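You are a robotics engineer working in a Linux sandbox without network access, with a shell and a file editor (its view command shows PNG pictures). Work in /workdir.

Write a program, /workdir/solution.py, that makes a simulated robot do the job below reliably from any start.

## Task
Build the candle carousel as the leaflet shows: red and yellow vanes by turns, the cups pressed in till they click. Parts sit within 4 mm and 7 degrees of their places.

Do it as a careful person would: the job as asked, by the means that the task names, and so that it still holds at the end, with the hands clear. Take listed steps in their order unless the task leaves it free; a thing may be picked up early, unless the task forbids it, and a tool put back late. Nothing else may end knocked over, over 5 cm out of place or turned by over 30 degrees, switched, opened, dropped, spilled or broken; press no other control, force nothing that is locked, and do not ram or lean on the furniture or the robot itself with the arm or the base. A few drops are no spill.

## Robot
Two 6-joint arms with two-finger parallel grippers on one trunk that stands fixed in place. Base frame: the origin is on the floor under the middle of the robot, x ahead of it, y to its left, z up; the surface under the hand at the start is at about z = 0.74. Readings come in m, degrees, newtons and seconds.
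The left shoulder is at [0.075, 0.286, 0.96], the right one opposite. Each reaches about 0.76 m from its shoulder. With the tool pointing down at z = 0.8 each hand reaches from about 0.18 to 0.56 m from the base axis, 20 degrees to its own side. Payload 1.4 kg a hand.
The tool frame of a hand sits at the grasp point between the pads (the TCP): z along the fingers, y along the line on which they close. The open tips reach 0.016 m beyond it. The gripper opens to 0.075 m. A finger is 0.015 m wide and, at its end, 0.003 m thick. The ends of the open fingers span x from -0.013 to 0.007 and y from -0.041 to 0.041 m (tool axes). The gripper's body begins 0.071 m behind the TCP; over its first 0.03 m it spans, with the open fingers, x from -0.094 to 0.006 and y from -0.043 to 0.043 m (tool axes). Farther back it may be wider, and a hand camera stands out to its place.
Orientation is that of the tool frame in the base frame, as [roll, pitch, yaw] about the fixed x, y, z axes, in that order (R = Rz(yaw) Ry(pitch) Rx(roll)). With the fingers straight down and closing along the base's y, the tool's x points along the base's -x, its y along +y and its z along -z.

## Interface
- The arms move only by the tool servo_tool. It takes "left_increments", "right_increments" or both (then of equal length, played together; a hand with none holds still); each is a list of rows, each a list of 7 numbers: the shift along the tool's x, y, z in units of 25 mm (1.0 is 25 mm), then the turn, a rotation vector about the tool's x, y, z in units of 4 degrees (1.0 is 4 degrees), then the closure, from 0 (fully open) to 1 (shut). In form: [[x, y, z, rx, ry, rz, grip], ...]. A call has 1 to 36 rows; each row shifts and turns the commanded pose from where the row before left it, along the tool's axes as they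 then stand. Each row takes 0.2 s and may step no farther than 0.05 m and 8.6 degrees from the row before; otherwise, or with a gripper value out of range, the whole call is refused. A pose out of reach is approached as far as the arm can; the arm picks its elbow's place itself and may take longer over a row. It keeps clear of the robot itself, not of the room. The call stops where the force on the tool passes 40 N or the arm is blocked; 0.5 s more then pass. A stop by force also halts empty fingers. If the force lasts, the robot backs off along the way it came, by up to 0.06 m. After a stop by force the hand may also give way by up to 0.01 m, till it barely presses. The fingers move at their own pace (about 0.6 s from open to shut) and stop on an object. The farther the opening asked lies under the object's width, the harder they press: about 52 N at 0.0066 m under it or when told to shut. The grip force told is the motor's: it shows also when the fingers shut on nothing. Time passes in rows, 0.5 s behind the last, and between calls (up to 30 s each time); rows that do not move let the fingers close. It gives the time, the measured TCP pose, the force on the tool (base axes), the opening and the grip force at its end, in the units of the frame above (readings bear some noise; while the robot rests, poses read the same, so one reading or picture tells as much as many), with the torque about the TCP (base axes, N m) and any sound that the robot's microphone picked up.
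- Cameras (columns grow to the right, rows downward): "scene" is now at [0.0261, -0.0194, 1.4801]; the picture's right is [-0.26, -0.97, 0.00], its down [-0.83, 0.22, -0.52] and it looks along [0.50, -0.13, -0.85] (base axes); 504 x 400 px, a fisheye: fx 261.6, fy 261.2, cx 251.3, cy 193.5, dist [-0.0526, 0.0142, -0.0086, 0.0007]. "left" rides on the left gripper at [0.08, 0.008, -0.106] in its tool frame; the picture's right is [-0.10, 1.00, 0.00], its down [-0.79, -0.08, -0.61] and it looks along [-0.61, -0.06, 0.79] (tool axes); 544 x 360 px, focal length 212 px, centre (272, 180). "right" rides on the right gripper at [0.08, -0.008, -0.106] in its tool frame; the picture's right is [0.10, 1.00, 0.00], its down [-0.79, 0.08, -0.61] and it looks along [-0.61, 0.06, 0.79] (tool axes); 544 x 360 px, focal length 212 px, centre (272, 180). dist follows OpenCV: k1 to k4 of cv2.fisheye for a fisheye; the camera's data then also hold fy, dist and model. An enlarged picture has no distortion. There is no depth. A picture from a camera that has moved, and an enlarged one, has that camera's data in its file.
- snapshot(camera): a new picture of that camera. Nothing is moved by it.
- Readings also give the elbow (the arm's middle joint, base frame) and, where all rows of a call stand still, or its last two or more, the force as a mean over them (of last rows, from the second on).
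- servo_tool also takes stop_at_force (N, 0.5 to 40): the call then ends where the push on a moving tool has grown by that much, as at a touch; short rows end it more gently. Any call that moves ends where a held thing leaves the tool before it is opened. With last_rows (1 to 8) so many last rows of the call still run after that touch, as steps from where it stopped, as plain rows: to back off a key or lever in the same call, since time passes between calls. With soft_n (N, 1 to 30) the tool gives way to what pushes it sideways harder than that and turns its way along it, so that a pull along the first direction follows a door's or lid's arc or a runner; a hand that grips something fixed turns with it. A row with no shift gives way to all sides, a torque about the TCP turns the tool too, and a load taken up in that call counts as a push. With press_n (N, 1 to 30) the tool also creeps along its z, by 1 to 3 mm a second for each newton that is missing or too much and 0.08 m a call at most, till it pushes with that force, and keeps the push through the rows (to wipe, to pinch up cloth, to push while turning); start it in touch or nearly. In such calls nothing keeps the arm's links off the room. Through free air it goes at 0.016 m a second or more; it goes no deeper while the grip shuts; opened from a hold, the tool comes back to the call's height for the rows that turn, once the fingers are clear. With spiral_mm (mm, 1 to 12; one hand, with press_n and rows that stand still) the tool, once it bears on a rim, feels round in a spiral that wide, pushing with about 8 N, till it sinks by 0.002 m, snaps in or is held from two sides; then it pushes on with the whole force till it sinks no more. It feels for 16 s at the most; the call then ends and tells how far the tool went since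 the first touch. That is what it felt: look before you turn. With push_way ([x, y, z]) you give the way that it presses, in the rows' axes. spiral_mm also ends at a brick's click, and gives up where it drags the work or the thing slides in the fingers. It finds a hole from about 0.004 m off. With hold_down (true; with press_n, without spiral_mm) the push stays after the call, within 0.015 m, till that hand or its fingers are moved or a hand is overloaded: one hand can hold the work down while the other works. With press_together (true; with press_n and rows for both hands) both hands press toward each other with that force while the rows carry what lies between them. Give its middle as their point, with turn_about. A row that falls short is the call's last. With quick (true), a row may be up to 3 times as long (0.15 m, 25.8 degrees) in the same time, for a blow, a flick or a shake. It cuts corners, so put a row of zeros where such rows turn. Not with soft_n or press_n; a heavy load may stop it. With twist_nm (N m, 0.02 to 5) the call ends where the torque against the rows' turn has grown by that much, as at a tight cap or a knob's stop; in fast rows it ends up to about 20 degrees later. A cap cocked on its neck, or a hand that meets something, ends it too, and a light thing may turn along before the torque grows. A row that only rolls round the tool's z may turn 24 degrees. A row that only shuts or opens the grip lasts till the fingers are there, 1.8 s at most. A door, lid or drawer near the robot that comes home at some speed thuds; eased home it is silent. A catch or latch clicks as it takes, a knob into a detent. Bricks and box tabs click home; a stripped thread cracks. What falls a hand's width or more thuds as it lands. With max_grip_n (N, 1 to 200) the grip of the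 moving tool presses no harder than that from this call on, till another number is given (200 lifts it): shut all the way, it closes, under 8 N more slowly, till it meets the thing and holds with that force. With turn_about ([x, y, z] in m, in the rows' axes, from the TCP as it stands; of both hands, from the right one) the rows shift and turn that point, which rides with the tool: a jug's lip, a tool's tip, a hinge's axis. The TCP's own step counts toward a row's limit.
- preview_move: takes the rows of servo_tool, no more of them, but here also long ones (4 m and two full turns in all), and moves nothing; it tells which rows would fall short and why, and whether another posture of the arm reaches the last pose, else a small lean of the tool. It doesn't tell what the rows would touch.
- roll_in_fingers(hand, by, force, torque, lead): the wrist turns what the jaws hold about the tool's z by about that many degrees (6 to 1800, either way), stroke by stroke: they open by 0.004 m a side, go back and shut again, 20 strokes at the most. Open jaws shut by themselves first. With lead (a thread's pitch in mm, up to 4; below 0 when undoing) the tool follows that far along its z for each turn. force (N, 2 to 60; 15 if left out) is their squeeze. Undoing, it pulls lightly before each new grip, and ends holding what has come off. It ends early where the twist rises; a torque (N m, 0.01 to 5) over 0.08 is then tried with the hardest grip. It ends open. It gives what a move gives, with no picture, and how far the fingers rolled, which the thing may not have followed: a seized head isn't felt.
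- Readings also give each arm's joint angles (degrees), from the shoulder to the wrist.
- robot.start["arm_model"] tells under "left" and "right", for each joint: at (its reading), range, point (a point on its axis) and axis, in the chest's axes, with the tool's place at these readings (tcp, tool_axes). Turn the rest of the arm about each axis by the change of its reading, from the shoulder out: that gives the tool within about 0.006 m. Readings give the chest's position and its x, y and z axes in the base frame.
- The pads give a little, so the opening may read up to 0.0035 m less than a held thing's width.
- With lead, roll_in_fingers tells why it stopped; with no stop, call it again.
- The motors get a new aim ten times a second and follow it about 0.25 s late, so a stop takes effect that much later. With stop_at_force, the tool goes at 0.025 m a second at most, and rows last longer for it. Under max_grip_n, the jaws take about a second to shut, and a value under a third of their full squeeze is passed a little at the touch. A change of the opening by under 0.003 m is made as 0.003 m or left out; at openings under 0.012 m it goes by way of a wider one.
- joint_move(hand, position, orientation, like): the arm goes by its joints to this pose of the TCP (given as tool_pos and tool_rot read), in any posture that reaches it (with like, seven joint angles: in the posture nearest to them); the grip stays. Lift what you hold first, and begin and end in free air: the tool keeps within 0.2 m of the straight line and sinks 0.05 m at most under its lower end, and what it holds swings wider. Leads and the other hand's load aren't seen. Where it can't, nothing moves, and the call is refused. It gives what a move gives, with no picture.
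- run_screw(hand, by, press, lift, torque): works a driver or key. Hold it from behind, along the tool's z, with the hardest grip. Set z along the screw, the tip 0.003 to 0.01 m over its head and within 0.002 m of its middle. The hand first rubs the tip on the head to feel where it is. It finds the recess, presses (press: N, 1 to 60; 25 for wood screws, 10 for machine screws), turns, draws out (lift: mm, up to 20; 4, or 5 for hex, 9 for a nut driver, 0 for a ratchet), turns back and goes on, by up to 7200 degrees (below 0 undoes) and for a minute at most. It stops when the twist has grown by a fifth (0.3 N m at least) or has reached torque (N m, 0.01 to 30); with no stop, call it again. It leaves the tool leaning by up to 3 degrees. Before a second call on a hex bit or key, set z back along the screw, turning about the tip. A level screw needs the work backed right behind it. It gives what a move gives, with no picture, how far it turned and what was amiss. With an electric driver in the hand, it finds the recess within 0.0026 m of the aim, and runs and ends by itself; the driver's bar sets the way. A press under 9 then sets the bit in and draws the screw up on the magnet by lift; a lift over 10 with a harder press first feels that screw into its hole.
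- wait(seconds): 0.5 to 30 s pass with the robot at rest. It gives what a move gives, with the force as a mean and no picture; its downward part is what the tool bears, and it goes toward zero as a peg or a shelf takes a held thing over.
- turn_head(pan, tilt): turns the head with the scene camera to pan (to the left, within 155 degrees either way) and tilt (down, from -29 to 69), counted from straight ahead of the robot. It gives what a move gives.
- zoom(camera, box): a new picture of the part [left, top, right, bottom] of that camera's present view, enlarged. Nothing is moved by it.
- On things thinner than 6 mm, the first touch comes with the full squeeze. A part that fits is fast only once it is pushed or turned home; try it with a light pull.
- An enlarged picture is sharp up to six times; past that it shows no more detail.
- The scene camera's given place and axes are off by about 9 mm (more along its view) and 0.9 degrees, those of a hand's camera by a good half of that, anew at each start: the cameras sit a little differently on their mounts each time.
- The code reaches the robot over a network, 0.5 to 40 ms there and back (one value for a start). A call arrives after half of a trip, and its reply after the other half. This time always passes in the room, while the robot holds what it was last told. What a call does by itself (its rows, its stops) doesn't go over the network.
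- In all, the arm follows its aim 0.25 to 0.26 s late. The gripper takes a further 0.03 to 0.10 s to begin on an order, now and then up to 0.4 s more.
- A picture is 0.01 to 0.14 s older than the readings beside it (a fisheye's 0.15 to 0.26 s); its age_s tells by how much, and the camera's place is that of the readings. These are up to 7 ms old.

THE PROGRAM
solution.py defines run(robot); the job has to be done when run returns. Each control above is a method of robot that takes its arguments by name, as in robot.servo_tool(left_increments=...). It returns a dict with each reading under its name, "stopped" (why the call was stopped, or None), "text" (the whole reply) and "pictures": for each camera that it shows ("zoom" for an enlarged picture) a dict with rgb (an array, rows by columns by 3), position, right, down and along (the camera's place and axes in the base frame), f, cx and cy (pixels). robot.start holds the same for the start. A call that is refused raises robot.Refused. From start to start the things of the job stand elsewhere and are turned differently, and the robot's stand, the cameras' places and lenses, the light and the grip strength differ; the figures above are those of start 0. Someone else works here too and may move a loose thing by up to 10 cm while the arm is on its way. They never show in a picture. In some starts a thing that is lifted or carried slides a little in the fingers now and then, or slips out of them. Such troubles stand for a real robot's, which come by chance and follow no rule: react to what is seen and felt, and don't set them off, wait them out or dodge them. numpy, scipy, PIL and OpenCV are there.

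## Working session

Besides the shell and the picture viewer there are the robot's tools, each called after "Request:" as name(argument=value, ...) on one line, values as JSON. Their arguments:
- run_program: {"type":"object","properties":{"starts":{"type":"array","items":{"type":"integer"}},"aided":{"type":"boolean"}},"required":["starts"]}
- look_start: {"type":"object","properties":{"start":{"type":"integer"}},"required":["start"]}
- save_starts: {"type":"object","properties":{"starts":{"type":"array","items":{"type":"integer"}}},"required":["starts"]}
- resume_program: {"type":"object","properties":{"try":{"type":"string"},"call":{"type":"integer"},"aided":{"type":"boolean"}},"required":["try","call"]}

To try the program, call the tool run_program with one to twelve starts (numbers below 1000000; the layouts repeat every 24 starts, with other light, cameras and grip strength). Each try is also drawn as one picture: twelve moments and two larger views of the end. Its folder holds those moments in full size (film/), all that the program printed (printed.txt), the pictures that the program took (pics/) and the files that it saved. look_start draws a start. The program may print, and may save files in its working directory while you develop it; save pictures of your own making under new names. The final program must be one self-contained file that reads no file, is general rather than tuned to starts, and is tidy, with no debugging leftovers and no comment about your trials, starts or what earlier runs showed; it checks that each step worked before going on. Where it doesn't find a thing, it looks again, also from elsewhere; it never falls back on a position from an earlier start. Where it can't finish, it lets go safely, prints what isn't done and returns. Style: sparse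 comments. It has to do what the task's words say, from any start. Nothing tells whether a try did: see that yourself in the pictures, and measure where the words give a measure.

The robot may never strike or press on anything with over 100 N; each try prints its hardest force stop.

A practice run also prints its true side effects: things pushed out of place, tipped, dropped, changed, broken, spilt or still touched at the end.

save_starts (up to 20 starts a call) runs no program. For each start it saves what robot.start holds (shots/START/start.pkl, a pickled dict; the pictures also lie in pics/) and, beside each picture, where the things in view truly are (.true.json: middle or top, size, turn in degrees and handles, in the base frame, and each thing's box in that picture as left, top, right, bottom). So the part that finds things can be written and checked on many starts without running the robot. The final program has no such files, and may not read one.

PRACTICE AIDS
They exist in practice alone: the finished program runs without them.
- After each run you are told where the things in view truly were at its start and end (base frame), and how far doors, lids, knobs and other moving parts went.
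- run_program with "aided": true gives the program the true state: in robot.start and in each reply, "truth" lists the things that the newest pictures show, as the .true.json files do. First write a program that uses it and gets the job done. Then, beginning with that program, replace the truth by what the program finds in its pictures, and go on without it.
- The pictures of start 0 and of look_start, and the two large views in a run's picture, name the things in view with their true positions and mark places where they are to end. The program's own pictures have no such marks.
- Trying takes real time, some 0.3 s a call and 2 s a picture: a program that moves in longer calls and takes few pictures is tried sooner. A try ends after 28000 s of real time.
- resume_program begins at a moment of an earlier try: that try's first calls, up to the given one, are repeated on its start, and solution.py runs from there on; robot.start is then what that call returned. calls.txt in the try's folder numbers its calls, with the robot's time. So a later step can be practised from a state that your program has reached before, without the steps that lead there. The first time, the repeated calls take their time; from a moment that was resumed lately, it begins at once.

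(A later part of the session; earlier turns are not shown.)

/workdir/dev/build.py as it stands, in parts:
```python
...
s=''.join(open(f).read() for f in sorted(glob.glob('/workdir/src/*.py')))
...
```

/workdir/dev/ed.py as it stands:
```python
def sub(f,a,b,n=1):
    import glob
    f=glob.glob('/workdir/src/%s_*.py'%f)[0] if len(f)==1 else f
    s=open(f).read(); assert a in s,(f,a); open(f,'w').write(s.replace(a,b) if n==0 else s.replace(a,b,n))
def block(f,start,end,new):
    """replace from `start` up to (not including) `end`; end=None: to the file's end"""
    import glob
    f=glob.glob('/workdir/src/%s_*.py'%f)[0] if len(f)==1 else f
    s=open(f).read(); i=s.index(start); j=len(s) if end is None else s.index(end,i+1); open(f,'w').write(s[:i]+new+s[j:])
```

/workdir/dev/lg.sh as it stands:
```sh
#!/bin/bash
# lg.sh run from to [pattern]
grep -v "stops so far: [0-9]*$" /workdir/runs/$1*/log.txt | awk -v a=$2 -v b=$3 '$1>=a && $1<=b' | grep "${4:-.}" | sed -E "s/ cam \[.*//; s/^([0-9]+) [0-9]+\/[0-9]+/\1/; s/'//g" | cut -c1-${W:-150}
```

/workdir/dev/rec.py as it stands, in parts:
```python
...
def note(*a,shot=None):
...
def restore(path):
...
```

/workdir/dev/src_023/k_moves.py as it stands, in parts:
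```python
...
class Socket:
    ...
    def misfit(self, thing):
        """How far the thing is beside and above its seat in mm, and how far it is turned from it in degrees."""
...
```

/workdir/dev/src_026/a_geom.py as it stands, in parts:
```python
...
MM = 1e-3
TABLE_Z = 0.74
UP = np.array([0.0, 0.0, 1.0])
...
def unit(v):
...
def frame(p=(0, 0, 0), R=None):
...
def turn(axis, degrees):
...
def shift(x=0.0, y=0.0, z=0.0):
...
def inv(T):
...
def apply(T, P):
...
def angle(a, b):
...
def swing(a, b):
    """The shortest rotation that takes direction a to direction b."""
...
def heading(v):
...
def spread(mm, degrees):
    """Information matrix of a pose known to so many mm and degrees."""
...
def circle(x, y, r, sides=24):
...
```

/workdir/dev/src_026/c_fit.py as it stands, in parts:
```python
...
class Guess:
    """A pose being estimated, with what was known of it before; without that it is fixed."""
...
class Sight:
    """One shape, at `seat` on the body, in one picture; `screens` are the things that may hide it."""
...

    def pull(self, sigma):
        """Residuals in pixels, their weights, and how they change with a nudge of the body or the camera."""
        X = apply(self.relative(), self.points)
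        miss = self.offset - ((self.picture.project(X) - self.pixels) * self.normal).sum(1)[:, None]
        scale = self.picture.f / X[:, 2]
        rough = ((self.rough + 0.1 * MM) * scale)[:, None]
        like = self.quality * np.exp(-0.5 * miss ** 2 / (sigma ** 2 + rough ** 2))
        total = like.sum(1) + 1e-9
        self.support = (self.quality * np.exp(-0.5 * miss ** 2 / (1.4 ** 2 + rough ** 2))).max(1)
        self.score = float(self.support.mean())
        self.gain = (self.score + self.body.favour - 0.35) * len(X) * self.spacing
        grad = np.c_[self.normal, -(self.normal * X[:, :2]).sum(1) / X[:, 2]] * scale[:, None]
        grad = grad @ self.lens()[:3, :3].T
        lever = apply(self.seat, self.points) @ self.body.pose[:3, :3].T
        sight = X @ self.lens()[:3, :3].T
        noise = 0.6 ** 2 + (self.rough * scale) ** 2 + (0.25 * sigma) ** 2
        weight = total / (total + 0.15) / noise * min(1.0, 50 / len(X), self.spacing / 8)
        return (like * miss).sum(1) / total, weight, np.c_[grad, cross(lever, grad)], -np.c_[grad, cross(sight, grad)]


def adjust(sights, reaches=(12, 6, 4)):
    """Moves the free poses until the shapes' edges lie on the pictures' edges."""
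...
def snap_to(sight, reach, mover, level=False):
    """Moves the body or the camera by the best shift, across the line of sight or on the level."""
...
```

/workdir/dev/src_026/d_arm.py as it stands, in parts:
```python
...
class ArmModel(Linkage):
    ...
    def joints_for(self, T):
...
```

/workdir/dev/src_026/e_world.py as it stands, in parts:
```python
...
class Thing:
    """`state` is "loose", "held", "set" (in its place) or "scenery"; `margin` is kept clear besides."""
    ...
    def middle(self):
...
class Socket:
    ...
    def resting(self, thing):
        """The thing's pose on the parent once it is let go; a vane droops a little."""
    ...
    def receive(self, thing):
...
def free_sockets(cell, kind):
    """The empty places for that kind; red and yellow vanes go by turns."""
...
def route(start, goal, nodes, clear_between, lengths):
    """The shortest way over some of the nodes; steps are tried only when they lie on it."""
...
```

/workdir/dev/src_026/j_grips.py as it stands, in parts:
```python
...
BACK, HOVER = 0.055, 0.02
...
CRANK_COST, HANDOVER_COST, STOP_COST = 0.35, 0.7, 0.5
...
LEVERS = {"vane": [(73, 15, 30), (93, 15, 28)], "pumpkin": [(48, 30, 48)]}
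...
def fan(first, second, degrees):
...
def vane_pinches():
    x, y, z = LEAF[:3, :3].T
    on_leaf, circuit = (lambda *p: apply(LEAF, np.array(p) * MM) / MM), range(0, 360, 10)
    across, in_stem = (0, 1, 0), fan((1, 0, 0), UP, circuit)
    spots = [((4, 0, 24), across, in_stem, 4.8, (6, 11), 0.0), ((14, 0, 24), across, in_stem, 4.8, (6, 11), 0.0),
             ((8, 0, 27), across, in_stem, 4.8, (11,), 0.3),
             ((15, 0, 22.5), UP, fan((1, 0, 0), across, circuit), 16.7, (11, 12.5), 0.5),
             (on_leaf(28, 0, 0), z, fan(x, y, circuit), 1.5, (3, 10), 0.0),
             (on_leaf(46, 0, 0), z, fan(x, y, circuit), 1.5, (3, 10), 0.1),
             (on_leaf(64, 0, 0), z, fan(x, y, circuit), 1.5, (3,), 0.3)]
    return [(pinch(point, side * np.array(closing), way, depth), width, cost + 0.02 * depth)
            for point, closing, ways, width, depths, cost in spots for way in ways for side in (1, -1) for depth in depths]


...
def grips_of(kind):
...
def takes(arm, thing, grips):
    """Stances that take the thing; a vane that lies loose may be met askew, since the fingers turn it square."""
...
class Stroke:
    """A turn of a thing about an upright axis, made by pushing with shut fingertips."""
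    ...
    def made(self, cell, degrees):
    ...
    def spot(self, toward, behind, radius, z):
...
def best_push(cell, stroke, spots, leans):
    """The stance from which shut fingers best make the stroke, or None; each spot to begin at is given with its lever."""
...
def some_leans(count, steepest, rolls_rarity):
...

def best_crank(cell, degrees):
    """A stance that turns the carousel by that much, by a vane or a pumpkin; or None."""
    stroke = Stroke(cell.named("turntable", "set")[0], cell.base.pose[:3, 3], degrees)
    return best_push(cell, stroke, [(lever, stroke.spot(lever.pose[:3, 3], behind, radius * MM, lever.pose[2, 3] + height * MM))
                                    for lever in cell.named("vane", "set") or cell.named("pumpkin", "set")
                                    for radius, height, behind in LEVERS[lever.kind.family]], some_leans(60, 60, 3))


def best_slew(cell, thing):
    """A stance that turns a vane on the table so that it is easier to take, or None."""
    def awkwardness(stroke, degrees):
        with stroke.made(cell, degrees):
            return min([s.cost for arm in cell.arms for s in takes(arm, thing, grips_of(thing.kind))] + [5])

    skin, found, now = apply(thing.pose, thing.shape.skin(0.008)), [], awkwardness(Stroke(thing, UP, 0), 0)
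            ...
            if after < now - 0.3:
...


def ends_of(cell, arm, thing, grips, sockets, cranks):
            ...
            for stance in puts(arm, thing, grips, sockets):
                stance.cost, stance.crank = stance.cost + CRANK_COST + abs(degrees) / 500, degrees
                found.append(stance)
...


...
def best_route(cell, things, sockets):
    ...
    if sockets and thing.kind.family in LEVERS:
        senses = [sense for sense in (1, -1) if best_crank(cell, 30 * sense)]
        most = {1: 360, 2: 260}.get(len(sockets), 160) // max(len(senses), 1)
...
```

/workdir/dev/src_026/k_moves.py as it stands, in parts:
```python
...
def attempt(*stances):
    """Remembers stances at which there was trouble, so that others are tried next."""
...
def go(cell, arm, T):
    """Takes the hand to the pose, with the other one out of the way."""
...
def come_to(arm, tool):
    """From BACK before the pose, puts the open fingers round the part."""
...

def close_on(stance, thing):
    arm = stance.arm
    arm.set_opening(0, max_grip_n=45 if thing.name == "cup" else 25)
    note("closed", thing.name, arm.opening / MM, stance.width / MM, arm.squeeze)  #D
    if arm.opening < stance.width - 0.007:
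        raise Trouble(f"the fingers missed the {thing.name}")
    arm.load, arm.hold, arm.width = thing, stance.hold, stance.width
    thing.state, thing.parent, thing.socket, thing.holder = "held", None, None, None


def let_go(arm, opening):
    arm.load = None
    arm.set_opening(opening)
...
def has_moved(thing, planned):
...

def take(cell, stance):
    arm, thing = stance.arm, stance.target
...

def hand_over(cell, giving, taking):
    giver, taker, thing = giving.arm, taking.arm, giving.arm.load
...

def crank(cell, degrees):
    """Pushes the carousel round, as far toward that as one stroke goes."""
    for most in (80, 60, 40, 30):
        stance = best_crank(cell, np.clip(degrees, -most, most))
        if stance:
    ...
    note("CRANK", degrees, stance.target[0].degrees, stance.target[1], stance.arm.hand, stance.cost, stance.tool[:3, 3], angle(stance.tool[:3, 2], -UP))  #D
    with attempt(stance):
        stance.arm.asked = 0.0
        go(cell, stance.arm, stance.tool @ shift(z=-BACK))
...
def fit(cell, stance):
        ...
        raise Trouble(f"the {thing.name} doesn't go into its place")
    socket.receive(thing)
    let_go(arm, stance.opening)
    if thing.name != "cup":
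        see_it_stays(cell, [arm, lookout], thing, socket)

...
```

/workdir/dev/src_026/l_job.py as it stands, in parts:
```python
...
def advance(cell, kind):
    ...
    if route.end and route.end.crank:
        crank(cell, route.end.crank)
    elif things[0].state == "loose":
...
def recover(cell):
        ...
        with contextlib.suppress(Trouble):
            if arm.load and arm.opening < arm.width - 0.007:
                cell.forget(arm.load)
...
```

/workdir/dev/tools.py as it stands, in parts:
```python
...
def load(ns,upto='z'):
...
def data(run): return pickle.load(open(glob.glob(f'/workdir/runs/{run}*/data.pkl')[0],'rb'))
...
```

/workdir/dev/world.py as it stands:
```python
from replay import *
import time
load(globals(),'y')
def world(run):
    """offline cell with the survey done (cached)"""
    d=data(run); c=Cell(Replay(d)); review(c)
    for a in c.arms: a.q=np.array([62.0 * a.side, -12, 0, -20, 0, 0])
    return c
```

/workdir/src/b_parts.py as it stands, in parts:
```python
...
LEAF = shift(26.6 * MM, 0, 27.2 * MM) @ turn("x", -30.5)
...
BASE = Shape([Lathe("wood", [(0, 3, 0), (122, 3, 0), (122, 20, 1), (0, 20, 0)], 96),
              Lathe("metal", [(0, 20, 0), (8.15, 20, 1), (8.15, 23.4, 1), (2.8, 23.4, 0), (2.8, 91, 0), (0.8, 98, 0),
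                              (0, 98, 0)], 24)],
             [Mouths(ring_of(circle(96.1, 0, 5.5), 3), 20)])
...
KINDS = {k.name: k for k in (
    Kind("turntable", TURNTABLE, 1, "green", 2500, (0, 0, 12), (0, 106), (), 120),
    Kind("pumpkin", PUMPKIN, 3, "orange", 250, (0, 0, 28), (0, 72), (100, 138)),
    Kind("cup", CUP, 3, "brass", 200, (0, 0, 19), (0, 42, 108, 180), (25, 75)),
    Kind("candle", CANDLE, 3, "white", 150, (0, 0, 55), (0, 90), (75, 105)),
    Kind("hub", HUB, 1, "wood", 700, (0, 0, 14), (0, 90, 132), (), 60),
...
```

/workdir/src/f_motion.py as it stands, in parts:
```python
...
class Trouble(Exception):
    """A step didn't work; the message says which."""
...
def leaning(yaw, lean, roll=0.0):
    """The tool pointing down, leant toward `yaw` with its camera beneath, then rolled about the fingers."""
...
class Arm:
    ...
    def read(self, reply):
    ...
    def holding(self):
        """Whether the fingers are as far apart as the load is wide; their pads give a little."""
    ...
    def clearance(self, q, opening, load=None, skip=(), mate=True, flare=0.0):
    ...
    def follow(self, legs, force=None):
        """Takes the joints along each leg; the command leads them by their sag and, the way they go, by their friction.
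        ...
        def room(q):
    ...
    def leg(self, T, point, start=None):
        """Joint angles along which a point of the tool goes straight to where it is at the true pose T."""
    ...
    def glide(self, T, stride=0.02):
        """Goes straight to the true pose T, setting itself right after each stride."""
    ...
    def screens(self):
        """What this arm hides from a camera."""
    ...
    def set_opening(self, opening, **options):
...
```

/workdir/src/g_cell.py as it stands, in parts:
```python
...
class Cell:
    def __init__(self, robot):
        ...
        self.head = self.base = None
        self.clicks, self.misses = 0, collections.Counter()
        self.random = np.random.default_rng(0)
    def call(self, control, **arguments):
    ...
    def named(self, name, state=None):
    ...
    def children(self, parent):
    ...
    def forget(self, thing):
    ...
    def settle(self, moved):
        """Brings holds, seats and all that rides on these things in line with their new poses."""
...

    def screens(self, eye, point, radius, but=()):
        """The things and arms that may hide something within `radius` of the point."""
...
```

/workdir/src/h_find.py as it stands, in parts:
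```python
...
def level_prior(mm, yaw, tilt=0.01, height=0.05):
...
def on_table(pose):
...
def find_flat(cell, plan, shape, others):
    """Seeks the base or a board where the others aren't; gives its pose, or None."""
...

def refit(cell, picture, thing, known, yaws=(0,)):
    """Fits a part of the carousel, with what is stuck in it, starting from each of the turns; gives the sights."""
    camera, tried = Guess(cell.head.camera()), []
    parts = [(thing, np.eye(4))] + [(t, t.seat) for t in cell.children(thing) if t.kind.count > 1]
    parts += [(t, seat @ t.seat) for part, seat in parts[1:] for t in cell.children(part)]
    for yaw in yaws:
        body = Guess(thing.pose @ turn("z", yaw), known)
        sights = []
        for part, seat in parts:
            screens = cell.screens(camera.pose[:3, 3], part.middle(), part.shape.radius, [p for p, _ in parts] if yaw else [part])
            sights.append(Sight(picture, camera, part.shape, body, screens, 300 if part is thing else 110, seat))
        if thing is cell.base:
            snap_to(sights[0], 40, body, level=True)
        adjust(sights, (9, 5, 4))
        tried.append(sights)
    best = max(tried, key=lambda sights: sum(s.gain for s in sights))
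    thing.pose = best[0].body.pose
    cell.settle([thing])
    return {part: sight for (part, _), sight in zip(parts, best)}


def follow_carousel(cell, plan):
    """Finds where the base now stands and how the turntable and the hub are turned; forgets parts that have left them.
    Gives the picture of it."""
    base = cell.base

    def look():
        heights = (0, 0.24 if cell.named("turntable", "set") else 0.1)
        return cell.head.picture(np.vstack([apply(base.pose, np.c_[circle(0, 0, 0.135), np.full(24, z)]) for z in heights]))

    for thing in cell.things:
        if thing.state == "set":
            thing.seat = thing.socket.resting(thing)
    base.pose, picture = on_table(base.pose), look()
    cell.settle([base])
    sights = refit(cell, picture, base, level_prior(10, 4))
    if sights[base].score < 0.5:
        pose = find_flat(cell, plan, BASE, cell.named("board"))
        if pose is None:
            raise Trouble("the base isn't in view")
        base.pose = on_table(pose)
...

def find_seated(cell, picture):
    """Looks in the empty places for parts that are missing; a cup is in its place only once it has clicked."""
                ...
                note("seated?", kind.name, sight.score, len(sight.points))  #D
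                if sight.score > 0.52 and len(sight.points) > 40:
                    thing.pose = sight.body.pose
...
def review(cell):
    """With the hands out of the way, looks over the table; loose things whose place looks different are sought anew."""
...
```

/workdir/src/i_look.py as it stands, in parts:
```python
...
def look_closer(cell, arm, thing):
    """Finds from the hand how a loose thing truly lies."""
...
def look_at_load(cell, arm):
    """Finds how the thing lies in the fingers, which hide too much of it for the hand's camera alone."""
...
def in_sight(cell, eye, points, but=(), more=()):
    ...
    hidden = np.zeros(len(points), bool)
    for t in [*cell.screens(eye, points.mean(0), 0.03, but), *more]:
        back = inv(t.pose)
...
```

View /workdir/runs/026_start19/film.png

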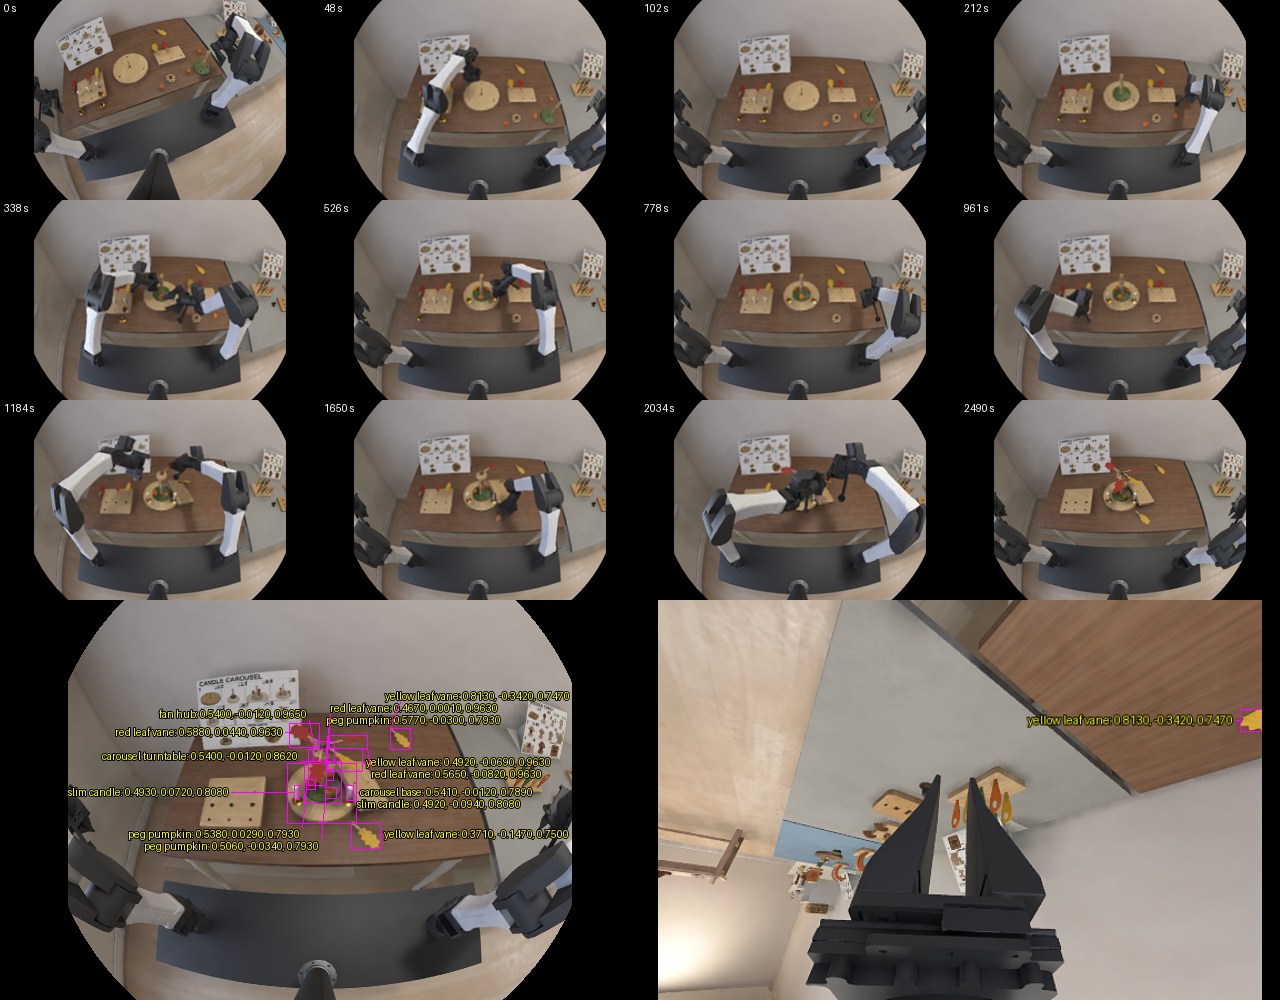

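```bash
cd /workdir/dev; cat > e_tmp.py <<'E'
from ed import *
# 1
block('k','def close_on','def let_go','''def close_on(stance, thing):
    arm = stance.arm
    arm.set_opening(0, max_grip_n=45 if thing.name == "cup" else 25)
    arm.width = stance.width
    note("closed", thing.name, arm.opening / MM, stance.width / MM, arm.squeeze)  #D
    if not arm.holding():
        raise Trouble(f"the fingers missed the {thing.name}")
    arm.load, arm.hold = thing, stance.hold
    thing.state, thing.parent, thing.socket, thing.holder = "held", None, None, None


''')
sub('l','if arm.load and arm.opening < arm.width - 0.007:','if arm.load and not arm.holding():')
block('k','    if thing.name != "cup":\n        see_it_stays',None,'')
# 2
block('k','def take(cell','def hand_over','''def draw_out(arm):
    """Lifts the load out of its board with a light pull, rocking it so that its peg doesn't bind; tells whether it came."""
    start, peg = arm.pose(), frame(apply(arm.load.pose, [0, 0, 7 * MM]))
    risen, rock = 0.0, 1.5
    while risen < 0.018:
        if rock > 7:
            return False
        rocks = [turn((np.cos(a), np.sin(a), 0.6 * np.cos(2 * a)), rock) for a in np.radians(np.arange(0, 720, 40))] + [np.eye(4)]
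        poses = [shift(z=risen + z) @ peg @ R @ inv(peg) @ start for z, R in zip(np.linspace(0.002, 0.009, len(rocks)), rocks)]
        q = arm.model.joints_for(np.array([arm.pose()] + poses))
        q = q[np.isfinite(q).all(1)] + arm.q - q[0]
        if arm.follow([q[i:i + 2] for i in range(len(q) - 1)], np.zeros(3)):
            return False
        gain = arm.pose()[2, 3] - start[2, 3] - risen
        risen, rock = risen + gain, rock + (gain < 0.004)
        note("drawn", risen / MM, rock, arm.force)  #D
    arm.glide(shift(z=0.03) @ start, 0.012)
    arm.cell.call("wait", seconds=0.5)
    note("bears", arm.force)  #D
    return arm.force[2] > -3.0


def take(cell, stance):
    arm, thing = stance.arm, stance.target
    arm.asked, planned = stance.opening, thing.pose
    go(cell, arm, stance.tool @ shift(z=-BACK))
    look_closer(cell, arm, thing)
    if thing.kind.family != "vane":
        thing.pose = frame(thing.pose[:3, 3], swing(planned[:3, 2], thing.pose[:3, 2]) @ planned[:3, :3])
    for socket in free_sockets(cell, thing.kind):
        if thing.name != "cup" and (np.abs(socket.misfit(thing)) < (5, 3.5, 10)).all():
            return socket.receive(thing)
    if has_moved(thing, planned):
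        return
    come_to(arm, thing.pose @ inv(planned) @ stance.tool)
    tool, sag, board = arm.pose(), arm.sag.copy(), thing.holder
    close_on(stance, thing)
    if not board:
        arm.glide(shift(z=0.03) @ arm.pose(), 0.012)
    elif not draw_out(arm):
        arm.sag = sag
        for height in (0.008, 0.0):
            arm.follow([arm.leg(shift(z=height) @ tool, np.zeros(3))], np.zeros(3))
        cell.forget(thing)
        let_go(arm, stance.opening)
        raise Trouble(f"the {thing.name} sticks in its board")
    look_at_load(cell, arm)


''')
# 3
sub('c','''    def pull(self, sigma):''','''    def doubtful(self):
        """Whether enough is in view to tell that the shape, or the holes in it, don't fit."""
        if len(self.points) <= 20:
            return False
        holes = self.support[self.solid >= len(self.shape.solids)]
        return self.score < 0.4 or len(holes) > 10 and holes.mean() < 0.3

    def pull(self, sigma):''')
block('h','def refit(','def find_seated','''def refit(cell, picture, thing, known, yaws=(0,)):
    """Fits a part of the carousel, with what is stuck in it, starting from each of the turns; gives the sights.
    What rides loosely on it stays turned as it is."""
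    camera, tried = Guess(cell.head.camera()), []
    parts = {thing: np.eye(4), **{t: t.seat for t in cell.children(thing) if t.kind.count > 1}}
    parts.update({t: seat @ t.seat for part, seat in list(parts.items())[1:] for t in cell.children(part)})
    riders = [(t, heading(t.pose[:, 0])) for t in rotors(cell) if t is not thing]
    for yaw in yaws:
        body = Guess(thing.pose @ turn("z", yaw), known)
        turned = [Thing(part.name, part.shape, body.pose @ seat) for part, seat in parts.items()]
        sights = [Sight(picture, camera, part.shape, body,
                        cell.screens(camera.pose[:3, 3], part.middle(), part.shape.radius, [part, *parts], turned),
                        110 if i else 300, seat) for i, (part, seat) in enumerate(zip(turned, parts.values()))]
        if thing is cell.base:
            snap_to(sights[0], 40, body, level=True)
        adjust(sights, (9, 5, 4))
        tried.append(sights)
    best = max(tried, key=lambda sights: sum(s.gain for s in sights))
    thing.pose = best[0].body.pose
    cell.settle([thing])
    for rider, yaw in riders:
        rider.pose = rider.pose @ turn("z", yaw - heading(rider.pose[:, 0]))
        cell.settle([rider])
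    return dict(zip(parts, best))


def rotors(cell):
    return cell.named("turntable", "set") + cell.named("hub", "set")


def follow_carousel(cell, plan):
    """Finds where the base now stands and how the turntable and the hub are turned; forgets parts that have left them.
    Gives the picture of it."""
    base = cell.base

    def look():
        heights = (0, 0.24 if rotors(cell) else 0.1)
        return cell.head.picture(np.vstack([apply(base.pose, np.c_[circle(0, 0, 0.135), np.full(24, z)]) for z in heights]))

    for thing in cell.things:
        if thing.state == "set":
            thing.seat = thing.socket.resting(thing)
    base.pose, picture = on_table(base.pose), look()
    cell.settle([base])
    if refit(cell, picture, base, level_prior(10, 4))[base].score < 0.5:
        pose = find_flat(cell, plan, BASE, cell.named("board"))
        if pose is None:
            raise Trouble("the base isn't in view")
        base.pose = on_table(pose)
        cell.settle([base])
        picture = look()
    wheels = {**{t: spread([1, 1, 0.5], [0.3, 0.3, 8]) for t in rotors(cell)[::-1]}, base: level_prior(10, 6)}
    for wheel, known in wheels.items():
        for yaws in (0,) if wheel is base else (0, -10, 10, -20, 20), range(0, 360, 10):
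            if not any(s.doubtful() for s in refit(cell, picture, wheel, known, yaws).values()):
                break
            note("doubtful", wheel.name, len(yaws))  #D
    sights = {}
    for wheel in reversed(wheels):
        sights.update(refit(cell, picture, wheel, wheels[wheel]))
    note("carousel", np.array([s.score for s in sights.values()]), base.pose[:2, 3], [round(heading(t.pose[:, 0]), 1) for t in cell.things if t.name in ("base", "turntable", "hub") and t.state != "loose"], shot=sights.values())  #D
    for thing, sight in sights.items():
        best = max(s.score for t, s in sights.items() if thing in (t, t.parent))
        if thing.name not in ("base", "cup") and best < 0.22 and len(sight.points) > max(0.5 * sight.unscreened, 20):
            note("gone", thing.name, sight.score)  #D
            cell.forget(thing)
    return picture


''')
sub('h','if sight.score > 0.52 and len(sight.points) > 40:','if sight.score > 0.5 and (sight.score - 0.3) * len(sight.points) > 4.5:')
block('g','    def screens(self, eye',None,'''    def screens(self, eye, point, radius, but=(), more=()):
        """The things and arms that may hide something within `radius` of the point."""
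        ray, reach = unit(point - eye), np.linalg.norm(point - eye)
        found = []
        for t in [*self.things, *more, *(s for arm in self.arms for s in arm.screens())]:
            if t.name == "arm":
                found.append(t)
            elif t not in but and t.name != "leaflet":
                to = t.middle() - eye
                if np.linalg.norm(to - ray * np.clip(to @ ray, 0, reach)) < radius + t.shape.radius:
                    found.append(t)
        return found
''')
sub('i','for t in [*cell.screens(eye, points.mean(0), 0.03, but), *more]:','for t in cell.screens(eye, points.mean(0), 0.03, but, more):')
# 4
block('j','def best_crank','def best_slew','''def best_crank(cell, family, degrees):
    """A stance that turns the places for that family of parts by so much, by a vane or a pumpkin; or None."""
    stroke = Stroke(cell.named("turntable", "set")[0], cell.base.pose[:3, 3], degrees)
    return best_push(cell, stroke, [(lever, stroke.spot(lever.pose[:3, 3], behind, radius * MM, lever.pose[2, 3] + height * MM))
                                    for lever in cell.named(family, "set") or cell.named("pumpkin", "set")
                                    for radius, height, behind in LEVERS[lever.kind.family]], some_leans(60, 60, 3))


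''')
sub('j','best_crank(cell, 30 * sense)','best_crank(cell, thing.kind.family, 30 * sense)')
sub('j','stance.cost + CRANK_COST + abs(degrees) / 500, degrees','stance.cost + CRANK_COST * max(cell.strokes - 1, 1) + abs(degrees) / 500, degrees')
sub('k','def crank(cell, degrees):','def crank(cell, family, degrees):')
sub('k','best_crank(cell, np.clip','best_crank(cell, family, np.clip')
sub('k','''    with attempt(stance):
        stance.arm.asked = 0.0''','''    cell.strokes += 1
    with attempt(stance):
        stance.arm.asked = 0.0''')
sub('k','''    socket.receive(thing)
    let_go(arm, stance.opening)''','''    socket.receive(thing)
    cell.strokes = 0
    let_go(arm, stance.opening)''')
sub('l','crank(cell, route.end.crank)','crank(cell, kind.family, route.end.crank)')
sub('g','self.clicks, self.misses = 0, collections.Counter()','self.clicks, self.strokes, self.misses = 0, 0, collections.Counter()')
E
python3 e_tmp.py; cd ..; tail -c 300 src/k_moves.py | cat -A | tail -5; python3 dev/build.py; cat dev/replay.py; grep -n "def load" -A12 dev/tools.py
```

```text
    else:$
        raise Trouble(f"the {thing.name} doesn't go into its place")$
    socket.receive(thing)$
    cell.strokes = 0$
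    let_go(arm, stance.opening)$
2837 lines
from tools import *
class Replay:
    """offline robot: zooms come from the recording with the nearest box, else are resampled from the tiles"""
    def __init__(s,d):
        s.start=d['start']; s.d=d; s.Z=[(np.array(l[1]['box']),p[1]) for l,p in zip([l for l in d['L'] if l[0]=='zoom'],[p for p in d['P'] if 'dist' not in p[1]]) if l[1]['camera']=='scene']
        s.state=[l[2] for l in d['L'] if l[0]=='turn_head'][0]; s.full=[p[1] for p in d['P'] if 'dist' in p[1]][0]; s.n=0
    def servo_tool(s,**k): return s.state
    def turn_head(s,**k): return s.state
    def snapshot(s,**k): return {'pictures':{'scene':s.full}}
    def zoom(s,camera,box):
        b=np.array(box); s.n+=1
        def cost(z):
            c=z[0]; m=(b[:2]+b[2:])/2; out=max(0,*(c[:2]-m+min(22,(b[2]-b[0])/2.5)),*(m-c[2:]+min(22,(b[2]-b[0])/2.5)))
            return out*10+abs((c[2]-c[0])-(b[2]-b[0]))*.5+.1*np.abs(c-b).max()
        return {'pictures':{'zoom':min(s.Z,key=cost)[1]}}
def truths(d): return list({(t['name'],tuple(t['centre'])):t for p in d['P'] for t in p[3] or []}.values())
6:def load(ns,upto='z'):
7-    for f in sorted(glob.glob('/workdir/src/*.py')):
8-        if os.path.basename(f)[0]<=upto: exec(compile(open(f).read(),f,'exec'),ns)
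9-    exec(compile(open('/workdir/dev/rec.py').read(),'rec.py','exec'),ns)
10-def data(run): return pickle.load(open(glob.glob(f'/workdir/runs/{run}*/data.pkl')[0],'rb'))
11-def overlay(sights,scale=1,flip=False,crop=False):
12-    im=np.clip(sights[0].picture.rgb,0,255).astype(np.uint8); im=cv2.resize(im,None,fx=scale,fy=scale,interpolation=cv2.INTER_CUBIC)
13-    for s in sights:
14-        s.match(4)
15-        if not len(s.points): continue
16-        s.pull(1.0)
17-        for u,q in zip(s.pixels,s.support):
18-            cv2.circle(im,tuple(np.round(((u+0.5)*scale-0.5)*16).astype(int).tolist()),14,(0,255,0) if q>0.3 else (0,80,255),-1,cv2.LINE_AA,4)
```

```bash
cd /workdir; ls runs/026_start14/pics | wc -l; ls runs/026_start14/pics | sed -n '200,212p'; head -c 600 runs/026_start14/pics/$(ls runs/026_start14/pics | grep json | sed -n 100p); echo; sed -n 228,236p runs/026_start14/calls.txt | cut -c1-150; grep -H "gone" runs/026*/log.txt | cut -c1-80; cat dev/picrobot.py | head -30
```

```text
746
1160_zoom.png
1161_zoom.json
1161_zoom.png
1164_zoom.json
1164_zoom.png
1165_zoom.json
1165_zoom.png
1166_zoom.json
1166_zoom.png
1167_zoom.json
1167_zoom.png
1168_zoom.json
1168_zoom.png
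{"position": [0.3215, 0.0911, 1.0745], "right": [0.4498, -0.3676, 0.8139], "down": [-0.5604, -0.8258, -0.0632], "along": [0.6954, -0.4277, -0.5776], "f": 343.6, "cx": 291.2, "cy": 268.2, "age_s": 0.04}
228 338.4 s servo_tool
229 339.7 s servo_tool
230 341.0 s servo_tool
231 348.8 s servo_tool
232 349.5 s servo_tool
233 351.3 s servo_tool
234 352.8 s servo_tool
235 354.3 s servo_tool
236 355.9 s servo_tool
runs/026_start14/log.txt:721 1104/1591 gone candle 0.15
runs/026_start14/log.txt:721 1104/1591 gone candle 0.10
runs/026_start14/log.txt:721 1104/1591 gone candle 0.04
runs/026_start14/log.txt:913 1408/2643 gone pumpkin 0.21
runs/026_start19/log.txt:714 1140/1690 gone pumpkin 0.05
runs/026_start19/log.txt:1112 1931/3565 gone pumpkin 0.06
from tools import *
import json
class PicRobot:
    """offline robot that plays back a run's replies and pictures in order"""
    class Refused(Exception): pass
    def __init__(s,run):
        s.dir=glob.glob('/workdir/runs/%s*'%run)[0]; s.d=data(run); s.start=s.d['start']; s.i=0
        s.files=sorted(f for f in glob.glob(s.dir+'/pics/*.png') if not os.path.basename(f).startswith('000')); s.k=0
    def pic(s,f):
        d=json.load(open(f[:-4]+'.json')); d['rgb']=cv2.imread(f)[...,::-1].copy(); return d
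    def __getattr__(s,name):
        def f(**kw):
            l=s.d['L'][s.i]; s.i+=1; assert l[0]==name,(l[0],name,s.i)
            r=dict(l[2]); r['text']=l[3]
            if name in('zoom','snapshot'):
                r['pictures']={'zoom' if name=='zoom' else kw['camera']:s.pic(s.files[s.k])}; s.k+=1
            return r
        return f
```

```bash
cd /workdir; cat > dev/t_review.py <<'E'
from world import *
import world as W, json, re
def pic(run,n):
    f='/workdir/runs/%s/pics/%03d_zoom.png'%(run,n); d=json.load(open(f[:-4]+'.json')); d['rgb']=cv2.imread(f)[...,::-1].copy(); return d
class R:
    def __init__(s,run,ns): s.run,s.ns=run,list(ns)
    def zoom(s,camera,box): n=s.ns.pop(0) if len(s.ns)>1 else s.ns[0]; return {'pictures':{'zoom':pic(s.run,n)}}
def one(run,n):
    calls=dict((int(l.split()[0]),l.split()[3]) for l in open('/workdir/runs/%s/calls.txt'%run) if l.split()[0].isdigit())
    m=n
    while calls[m-1]=='zoom': m-=1
    fs=[f for f in sorted(glob.glob('/workdir/runs/%s/ck*.pkl'%run)) if int(f[-8:-4])<n]
    c=restore(fs[-1]); c.robot=R(run,range(m,n+1)); c.head.load=None
    for a in c.arms:
        if a.load: c.forget(a.load); a.load=None
        a.q=a.rest
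    W.search=lambda *a:None; t0=time.time(); review(c)
    print(run,n,m,{k:len(c.named(k,'set')) for k in KINDS if c.named(k,'set')},'%.1fs'%(time.time()-t0))
if __name__=='__main__':
    for a in sys.argv[1:]:
        run,ns=a.split(':')
        ns=[int(x) for x in ns.split(',')] if ns else [int(l.split()[0]) for l in open('/workdir/runs/%s/log.txt'%run) if ' carousel ' in l][3:]
        for n in ns: one(run,n)
E
OMP_NUM_THREADS=1 python3 dev/t_review.py 026_start14:721,913 026_start19:714,1112 2>&1 | cut -c1-170; W=170 dev/lg.sh 026_start14 600 930 carousel;  W=170 dev/lg.sh 026_start19 600 730 carousel; W=170 dev/lg.sh 026_start19 1090 1115 carousel
```

```text
Traceback (most recent call last):
  File "/workdir/dev/t_review.py", line 23, in <module>
    for n in ns: one(run,n)
                 ~~~^^^^^^^
  File "/workdir/dev/t_review.py", line 17, in one
    W.search=lambda *a:None; t0=time.time(); review(c)
                                             ~~~~~~^^^
  File "/workdir/src/h_find.py", line 377, in review
    tiles = [head.picture(box_around([0.52, y, 0.76], [0.29, 0.24, 0])) for y in (0.4, 0, -0.4)]
             ~~~~~~~~~~~~^^^^^^^^^^^^^^^^^^^^^^^^^^^^^^^^^^^^^^^^^^^^^^
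  File "/workdir/src/g_cell.py", line 26, in picture
    return Picture(self.cell.enlarge("scene", view, pixels), self.gains, camera_pose(view))
                   ~~~~~~~~~~~~~~~~~^^^^^^^^^^^^^^^^^^^^^^^
  File "/workdir/src/g_cell.py", line 51, in enlarge
    return self.robot.zoom(camera=camera, box=box)["pictures"]["zoom"]
           ~~~~~~~~~~~~~~~^^^^^^^^^^^^^^^^^^^^^^^^
  File "/workdir/dev/t_review.py", line 7, in zoom
    def zoom(s,camera,box): n=s.ns.pop(0) if len(s.ns)>1 else s.ns[0]; return {'pictures':{'zoom':pic(s.run,n)}}
                                                                                                  ~~~^^^^^^^^^
  File "/workdir/dev/t_review.py", line 4, in pic
    f='/workdir/runs/%s/pics/%03d_zoom.png'%(run,n); d=json.load(open(f[:-4]+'.json')); d['rgb']=cv2.imread(f)[...,::-1].copy(); return d
                                                                 ~~~~^^^^^^^^^^^^^^^^
FileNotFoundError: [Errno 2] No such file or directory: '/workdir/runs/026_start14/pics/718_zoom.json'
628 carousel [0.78 0.70 0.67 0.66 0.75 0.84 0.81 0.63 0.67 0.73 0.66 0.87] [0.47 0.04] [49.5, 71.8, 151.8]
671 carousel [0.78 0.71 0.68 0.66 0.75 0.84 0.81 0.62 0.68 0.73 0.67 0.84 0.83] [0.47 0.04] [49.5, 71.8, 151.7]
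721 carousel [0.56 0.14 0.12 0.08 0.15 0.10 0.04 0.58 0.69 0.73 0.66 0.79 0.67] [0.50 0.07] [48.1, 59.1, 137.0]
743 carousel [0.60 0.18 0.22 0.21 0.46 0.30 0.60 0.70 0.76 0.71] [0.52 0.10] [45.9, -0.6, 60.4]
760 carousel [0.79 0.57 0.64 0.63 0.64 0.72 0.59 0.62 0.65 0.69 0.85 0.76] [0.52 0.10] [41.5, -0.7, 60.2]
784 carousel [0.78 0.57 0.68 0.62 0.68 0.80 0.58 0.62 0.66 0.71 0.84 0.75] [0.52 0.10] [41.5, -0.6, 60.3]
792 carousel [0.80 0.57 0.69 0.62 0.68 0.80 0.64 0.76 0.64 0.69 0.84 0.74] [0.52 0.10] [41.5, -1.1, 60.3]
797 carousel [0.79 0.57 0.69 0.62 0.68 0.80 0.65 0.74 0.63 0.71 0.85 0.74] [0.52 0.10] [41.5, -1.0, 60.3]
802 carousel [0.80 0.57 0.69 0.62 0.68 0.80 0.64 0.76 0.63 0.71 0.85 0.74] [0.52 0.10] [41.5, -1.0, 60.3]
807 carousel [0.80 0.57 0.69 0.61 0.69 0.80 0.65 0.74 0.64 0.70 0.85 0.74] [0.52 0.10] [41.5, -1.0, 60.3]
851 carousel [0.79 0.57 0.67 0.62 0.71 0.80 0.64 0.76 0.63 0.70 0.83 0.78 0.82] [0.52 0.10] [41.5, -1.0, 60.8]
865 carousel [0.80 0.56 0.67 0.61 0.70 0.80 0.64 0.75 0.64 0.69 0.83 0.78 0.83] [0.52 0.10] [41.5, -1.0, 60.8]
879 carousel [0.79 0.56 0.66 0.60 0.71 0.80 0.64 0.73 0.64 0.69 0.83 0.78 0.83] [0.52 0.10] [41.5, -1.0, 60.9]
913 carousel [0.78 0.55 0.66 0.62 0.68 0.82 0.51 0.64 0.65 0.21 0.81 0.77 0.79] [0.52 0.10] [41.5, 118.9, 122.1]
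635 carousel [0.79 0.63 0.64 0.67 0.67 0.65 0.00 0.65 0.66 0.71 0.62] [0.53 -0.01] [-0.8, 43.4]
688 carousel [0.80 0.63 0.65 0.67 0.67 0.66 0.00 0.62 0.66 0.72 0.62 0.87] [0.53 -0.01] [-0.8, 43.6, -37.6]
714 carousel [0.61 0.60 0.64 0.57 0.73 0.64 0.00 0.55 0.67 0.68 0.05 0.87] [0.53 -0.01] [-0.9, 107.1, -40.6]
1095 carousel [0.62 0.65 0.63 0.72 0.70 0.67 0.00 0.49 0.69 0.42 0.63 0.70 0.71 0.78] [0.53 -0.01] [-0.9, -146.1, -126.9]
1112 carousel [0.60 0.62 0.63 0.75 0.71 0.68 0.00 0.43 0.63 0.69 0.06 0.74 0.82 0.80] [0.53 -0.01] [-0.9, 93.8, -166.3]
```

```bash
cd /workdir; ls runs/026_start14/pics | grep png | sort -n | sed -n '200,222p' | tr '\n' ' '; echo; awk '$1>=712 && $1<=724' runs/026_start14/calls.txt | tr '\n' ';'; python3 - <<'E'
import pickle
d=pickle.load(open('/workdir/runs/026_start14/data.pkl','rb'))
print([(l[4],l[0]) for l in d['L'] if 712<=l[4]<=724]); print(sum(l[0] in('zoom','snapshot') for l in d['L']))
E
```

```text
723_zoom.png 724_zoom.png 725_zoom.png 726_zoom.png 729_zoom.png 742_zoom.png 746_zoom.png 747_zoom.png 771_zoom.png 775_zoom.png 776_zoom.png 777_zoom.png 778_zoom.png 779_zoom.png 780_zoom.png 781_zoom.png 782_zoom.png 783_zoom.png 784_zoom.png 788_zoom.png 789_zoom.png 794_zoom.png 797_zoom.png 
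712 1093.0 s servo_tool;713 1094.5 s servo_tool;714 1096.0 s servo_tool;715 1096.0 s zoom;716 1100.8 s servo_tool;717 1104.2 s servo_tool;718 1104.3 s zoom;719 1104.3 s zoom;720 1104.4 s zoom;721 1105.1 s zoom;722 1106.4 s zoom;723 1109.3 s zoom;724 1111.4 s zoom;[(712, 'servo_tool'), (713, 'servo_tool'), (714, 'servo_tool'), (715, 'zoom'), (716, 'servo_tool'), (717, 'servo_tool'), (718, 'zoom'), (719, 'zoom'), (720, 'zoom'), (721, 'zoom'), (722, 'zoom'), (723, 'zoom'), (724, 'zoom')]
370
```

```bash
cd /workdir; python3 - <<'E'
s=open('dev/t_review.py').read()
s=s.replace("""    f='/workdir/runs/%s/pics/%03d_zoom.png'%(run,n); d""","""    fs=sorted((f for f in glob.glob('/workdir/runs/%s/pics/*.png'%run) if not os.path.basename(f).startswith('000')),key=lambda f:int(os.path.basename(f).split('_')[0]))
    ns=[int(l.split()[0]) for l in open('/workdir/runs/%s/calls.txt'%run) if l.split()[-1] in('zoom','snapshot')]
    f=fs[ns.index(n)]; d""")
open('dev/t_review.py','w').write(s)
E
OMP_NUM_THREADS=1 python3 dev/t_review.py 026_start14:721,913 026_start19:714,1112 2>&1 | cut -c1-170
```

```text
  flat 0.14 [416.9 -559.5 730.7]
  doubtful base 1
  carousel [0.82 0.66 0.64 0.71 0.73 0.80 0.78 0.66 0.75 0.80 0.75 0.86 0.78] [0.50 0.07] [-82.7, 59.0, 137.7]
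  changed yellow vane
  seated? red vane 0.12 183
  seated? red vane 0.09 182
  seated? yellow vane 0.10 189
  seated? yellow vane 0.10 190
  seated? yellow vane 0.06 166
026_start14 721 718 {'turntable': 1, 'pumpkin': 3, 'cup': 3, 'candle': 3, 'hub': 1, 'red vane': 1} 10.7s
  doubtful hub 5
  carousel [0.81 0.57 0.70 0.64 0.69 0.82 0.68 0.78 0.73 0.73 0.81 0.80 0.83] [0.52 0.10] [41.5, -0.9, 122.1]
  changed yellow vane
  seated? red vane 0.13 185
  seated? yellow vane 0.10 188
  seated? yellow vane 0.09 188
  seated? yellow vane 0.08 171
026_start14 913 910 {'turntable': 1, 'pumpkin': 3, 'cup': 3, 'candle': 2, 'hub': 1, 'red vane': 2} 5.0s
  flat 0.36 [564.4 -150.2 742.5]
  doubtful turntable 5
  doubtful turntable 36
  carousel [0.63 0.61 0.66 0.79 0.74 0.66 0.00 0.69 0.02 0.79 0.77 0.87] [0.53 -0.01] [-0.9, -12.9, -40.6]
  changed yellow vane
  seated? red vane 0.05 174
  seated? red vane 0.01 170
  seated? red vane 0.09 185
  seated? red vane 0.09 189
  seated? red vane 0.10 178
  seated? red vane 0.09 190
  seated? yellow vane 0.05 174
  seated? yellow vane 0.01 169
  seated? yellow vane 0.09 185
  seated? yellow vane 0.09 189
  seated? yellow vane 0.13 178
  seated? yellow vane 0.08 189
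026_start19 714 711 {'turntable': 1, 'pumpkin': 3, 'cup': 3, 'candle': 3, 'hub': 1} 7.0s
  flat 0.36 [561.8 -150.1 747.4]
  doubtful hub 5
  carousel [0.63 0.64 0.65 0.80 0.71 0.68 0.00 0.67 0.78 0.14 0.74 0.75 0.84 0.82] [0.53 -0.01] [-0.9, -146.3, -166.4]
  changed yellow vane
  seated? yellow vane 0.09 188
  seated? yellow vane 0.01 170
  seated? yellow vane 0.09 189
026_start19 1112 1109 {'turntable': 1, 'pumpkin': 3, 'cup': 3, 'candle': 3, 'hub': 1, 'red vane': 2} 5.5s
```

```bash
cd /workdir; cat > dev/t_farv.py <<'E'
from world import *
import world as W
c=restore('/workdir/runs/026_start19/ck0070.pkl'); c.strokes=0
t=max(c.named('yellow vane'),key=lambda t:t.middle()[0]); a=c.arms[1]
print(apply(t.pose,np.array([[3,0,8],[85,0,27],[112,0,27]])*MM).round(3).tolist(),a.model.errors[6:9],a.model.root[:3,3].round(3).tolist())
L=apply(t.pose@LEAF,np.array([[x,s*y,0] for x,y in ((5.5,14.1),(26,21.9),(45.5,23.9),(65,17.7),(82,1)) for s in (1,-1)])*MM); print(((L[:,2]-TABLE_Z)/MM).round(1))
piv=apply(t.pose,np.array([3,0,8])*MM)
for d in range(0,-140,-15):
    st=Stroke(t,piv,d)
    with st.made(c,d):
        ss=sorted(takes(a,t,grips_of(t.kind)),key=lambda s:s.cost)
        print(d,round(heading(t.pose[:,0])),t.middle().round(3).tolist(),len(ss),[(round(s.cost,2),round(s.width*1e3,1),(inv(s.hold)[:3,3]/MM).round().tolist()) for s in ss[:2]])
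for r in (85,98):
  for deg in (-50,-80,-110):
    st=Stroke(t,piv,deg); end=apply(t.pose,np.array([r,0,27])*MM)
    spots=[(t,st.spot(end,b,np.hypot(*(end-piv)[:2]),TABLE_Z+h*MM)) for b in (14,22,30) for h in (8,10,14)]
    t0=time.time(); s=best_push(c,st,spots,some_leans(700,68,1)); print(r,deg,s and (s.cost,s.tool[:3,3].round(3).tolist(),angle(s.tool[:3,2],-UP),s.target[1]),time.time()-t0)
E
cd dev; OMP_NUM_THREADS=1 python3 t_farv.py
```

```text
[[0.851, -0.318, 0.748], [0.777, -0.359, 0.747], [0.756, -0.375, 0.743]] [1.8 7.9 2.8] [0.06, -0.3, 0.96]
[19.4 13.7 17.4  8.6 14.5  4.9  9.9  2.8  3.6  3.2]
0 -142 [0.806, -0.343, 0.748] 0 []
-15 -157 [0.801, -0.33, 0.748] 0 []
-30 -172 [0.799, -0.317, 0.748] 0 []
-45 173 [0.801, -0.303, 0.748] 0 []
-60 158 [0.807, -0.291, 0.748] 0 []
-75 143 [0.815, -0.28, 0.748] 0 []
-90 128 [0.826, -0.272, 0.748] 0 []
-105 113 [0.839, -0.268, 0.748] 0 []
-120 98 [0.852, -0.266, 0.748] 0 []
-135 83 [0.865, -0.268, 0.748] 0 []
85 -50 None 0.4051651954650879
85 -80 None 0.26260948181152344
85 -110 None 0.2091662883758545
98 -50 None 0.3049030303955078
98 -80 None 0.25048303604125977
98 -110 None 0.2596416473388672
```

```bash
cd /workdir/dev; cat > e_tmp.py <<'E'
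from ed import *
sub('j','''             (on_leaf(64, 0, 0), z, fan(x, y, circuit), 1.5, (3,), 0.3)]''','''             (on_leaf(64, 0, 0), z, fan(x, y, circuit), 1.5, (3,), 0.3),
             (on_leaf(65.5, 0, 0), y, fan(-x, -z, range(25, 90, 5)), 35.4, (8, 11), 1.5)]''')
E
python3 e_tmp.py; sed -i 's/^for r in (85,98):/for r in ():/' t_farv.py; OMP_NUM_THREADS=1 python3 t_farv.py
cat > /tmp/t.py <<'E'
import sys; sys.path.insert(0,'/workdir/dev')
from world import *
c=restore('/workdir/runs/026_start19/ck0070.pkl'); a=c.arms[1]; c.things=[]
for z in (.746,.75,.767):
  print('z',z,'lean',*['%4d'%l for l in range(40,76,5)])
  for roll in (0,15,30,45,60,90):
    o=[]
    for lean in range(40,76,5):
        xs=np.arange(.66,.86,.002); T=np.array([shift(x,-.3,z)@leaning(0,lean,roll)@shift(z=-.010) for x in xs]); q=a.model.joints_for(T); ok=a.model.room(q)>3
        if ok.any(): ok[ok]=a.clearance(q[ok],0.0,mate=False)>0
        o.append('%4d'%(xs[ok].max()*1000) if ok.any() else '   -')
    print('  roll %3d  '%roll,' '.join(o))
E
python3 /tmp/t.py
```

```text
[[0.851, -0.318, 0.748], [0.777, -0.359, 0.747], [0.756, -0.375, 0.743]] [1.8 7.9 2.8] [0.06, -0.3, 0.96]
[19.4 13.7 17.4  8.6 14.5  4.9  9.9  2.8  3.6  3.2]
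0 -142 [0.806, -0.343, 0.748] 0 []
-15 -157 [0.801, -0.33, 0.748] 0 []
-30 -172 [0.799, -0.317, 0.748] 0 []
-45 173 [0.801, -0.303, 0.748] 0 []
-60 158 [0.807, -0.291, 0.748] 0 []
-75 143 [0.815, -0.28, 0.748] 0 []
-90 128 [0.826, -0.272, 0.748] 0 []
-105 113 [0.839, -0.268, 0.748] 0 []
-120 98 [0.852, -0.266, 0.748] 0 []
-135 83 [0.865, -0.268, 0.748] 0 []
z 0.746 lean   40   45   50   55   60   65   70   75
  roll   0      -    -    -    -    -    -    -    -
  roll  15      -    -    -    -    -    -    -    -
  roll  30      -    -    -    -    -    -    -    -
  roll  45      -    -    -    -    -    -    -    -
  roll  60      -    -    -    -    -    -    -    -
  roll  90      -  770  782  794  802  742    -    -
z 0.75 lean   40   45   50   55   60   65   70   75
  roll   0    726  744  762    -    -    -    -    -
  roll  15    726  744  762    -    -    -    -    -
  roll  30    728  746  764    -    -    -    -    -
  roll  45    734  750  768  782    -    -    -    -
  roll  60    740  756  772  786  796  790    -    -
  roll  90    754  770  784  794  804  810    -    -
z 0.767 lean   40   45   50   55   60   65   70   75
  roll   0    724  744  762  778    -    -    -    -
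  roll  15    726  744  762  778    -    -    -    -
  roll  30    728  746  764  780  794    -    -    -
  roll  45    732  752  768  782  796  806    -    -
  roll  60    740  756  772  786  798  808  816    -
  roll  90    754  770  784  796  806  814  818  820
```

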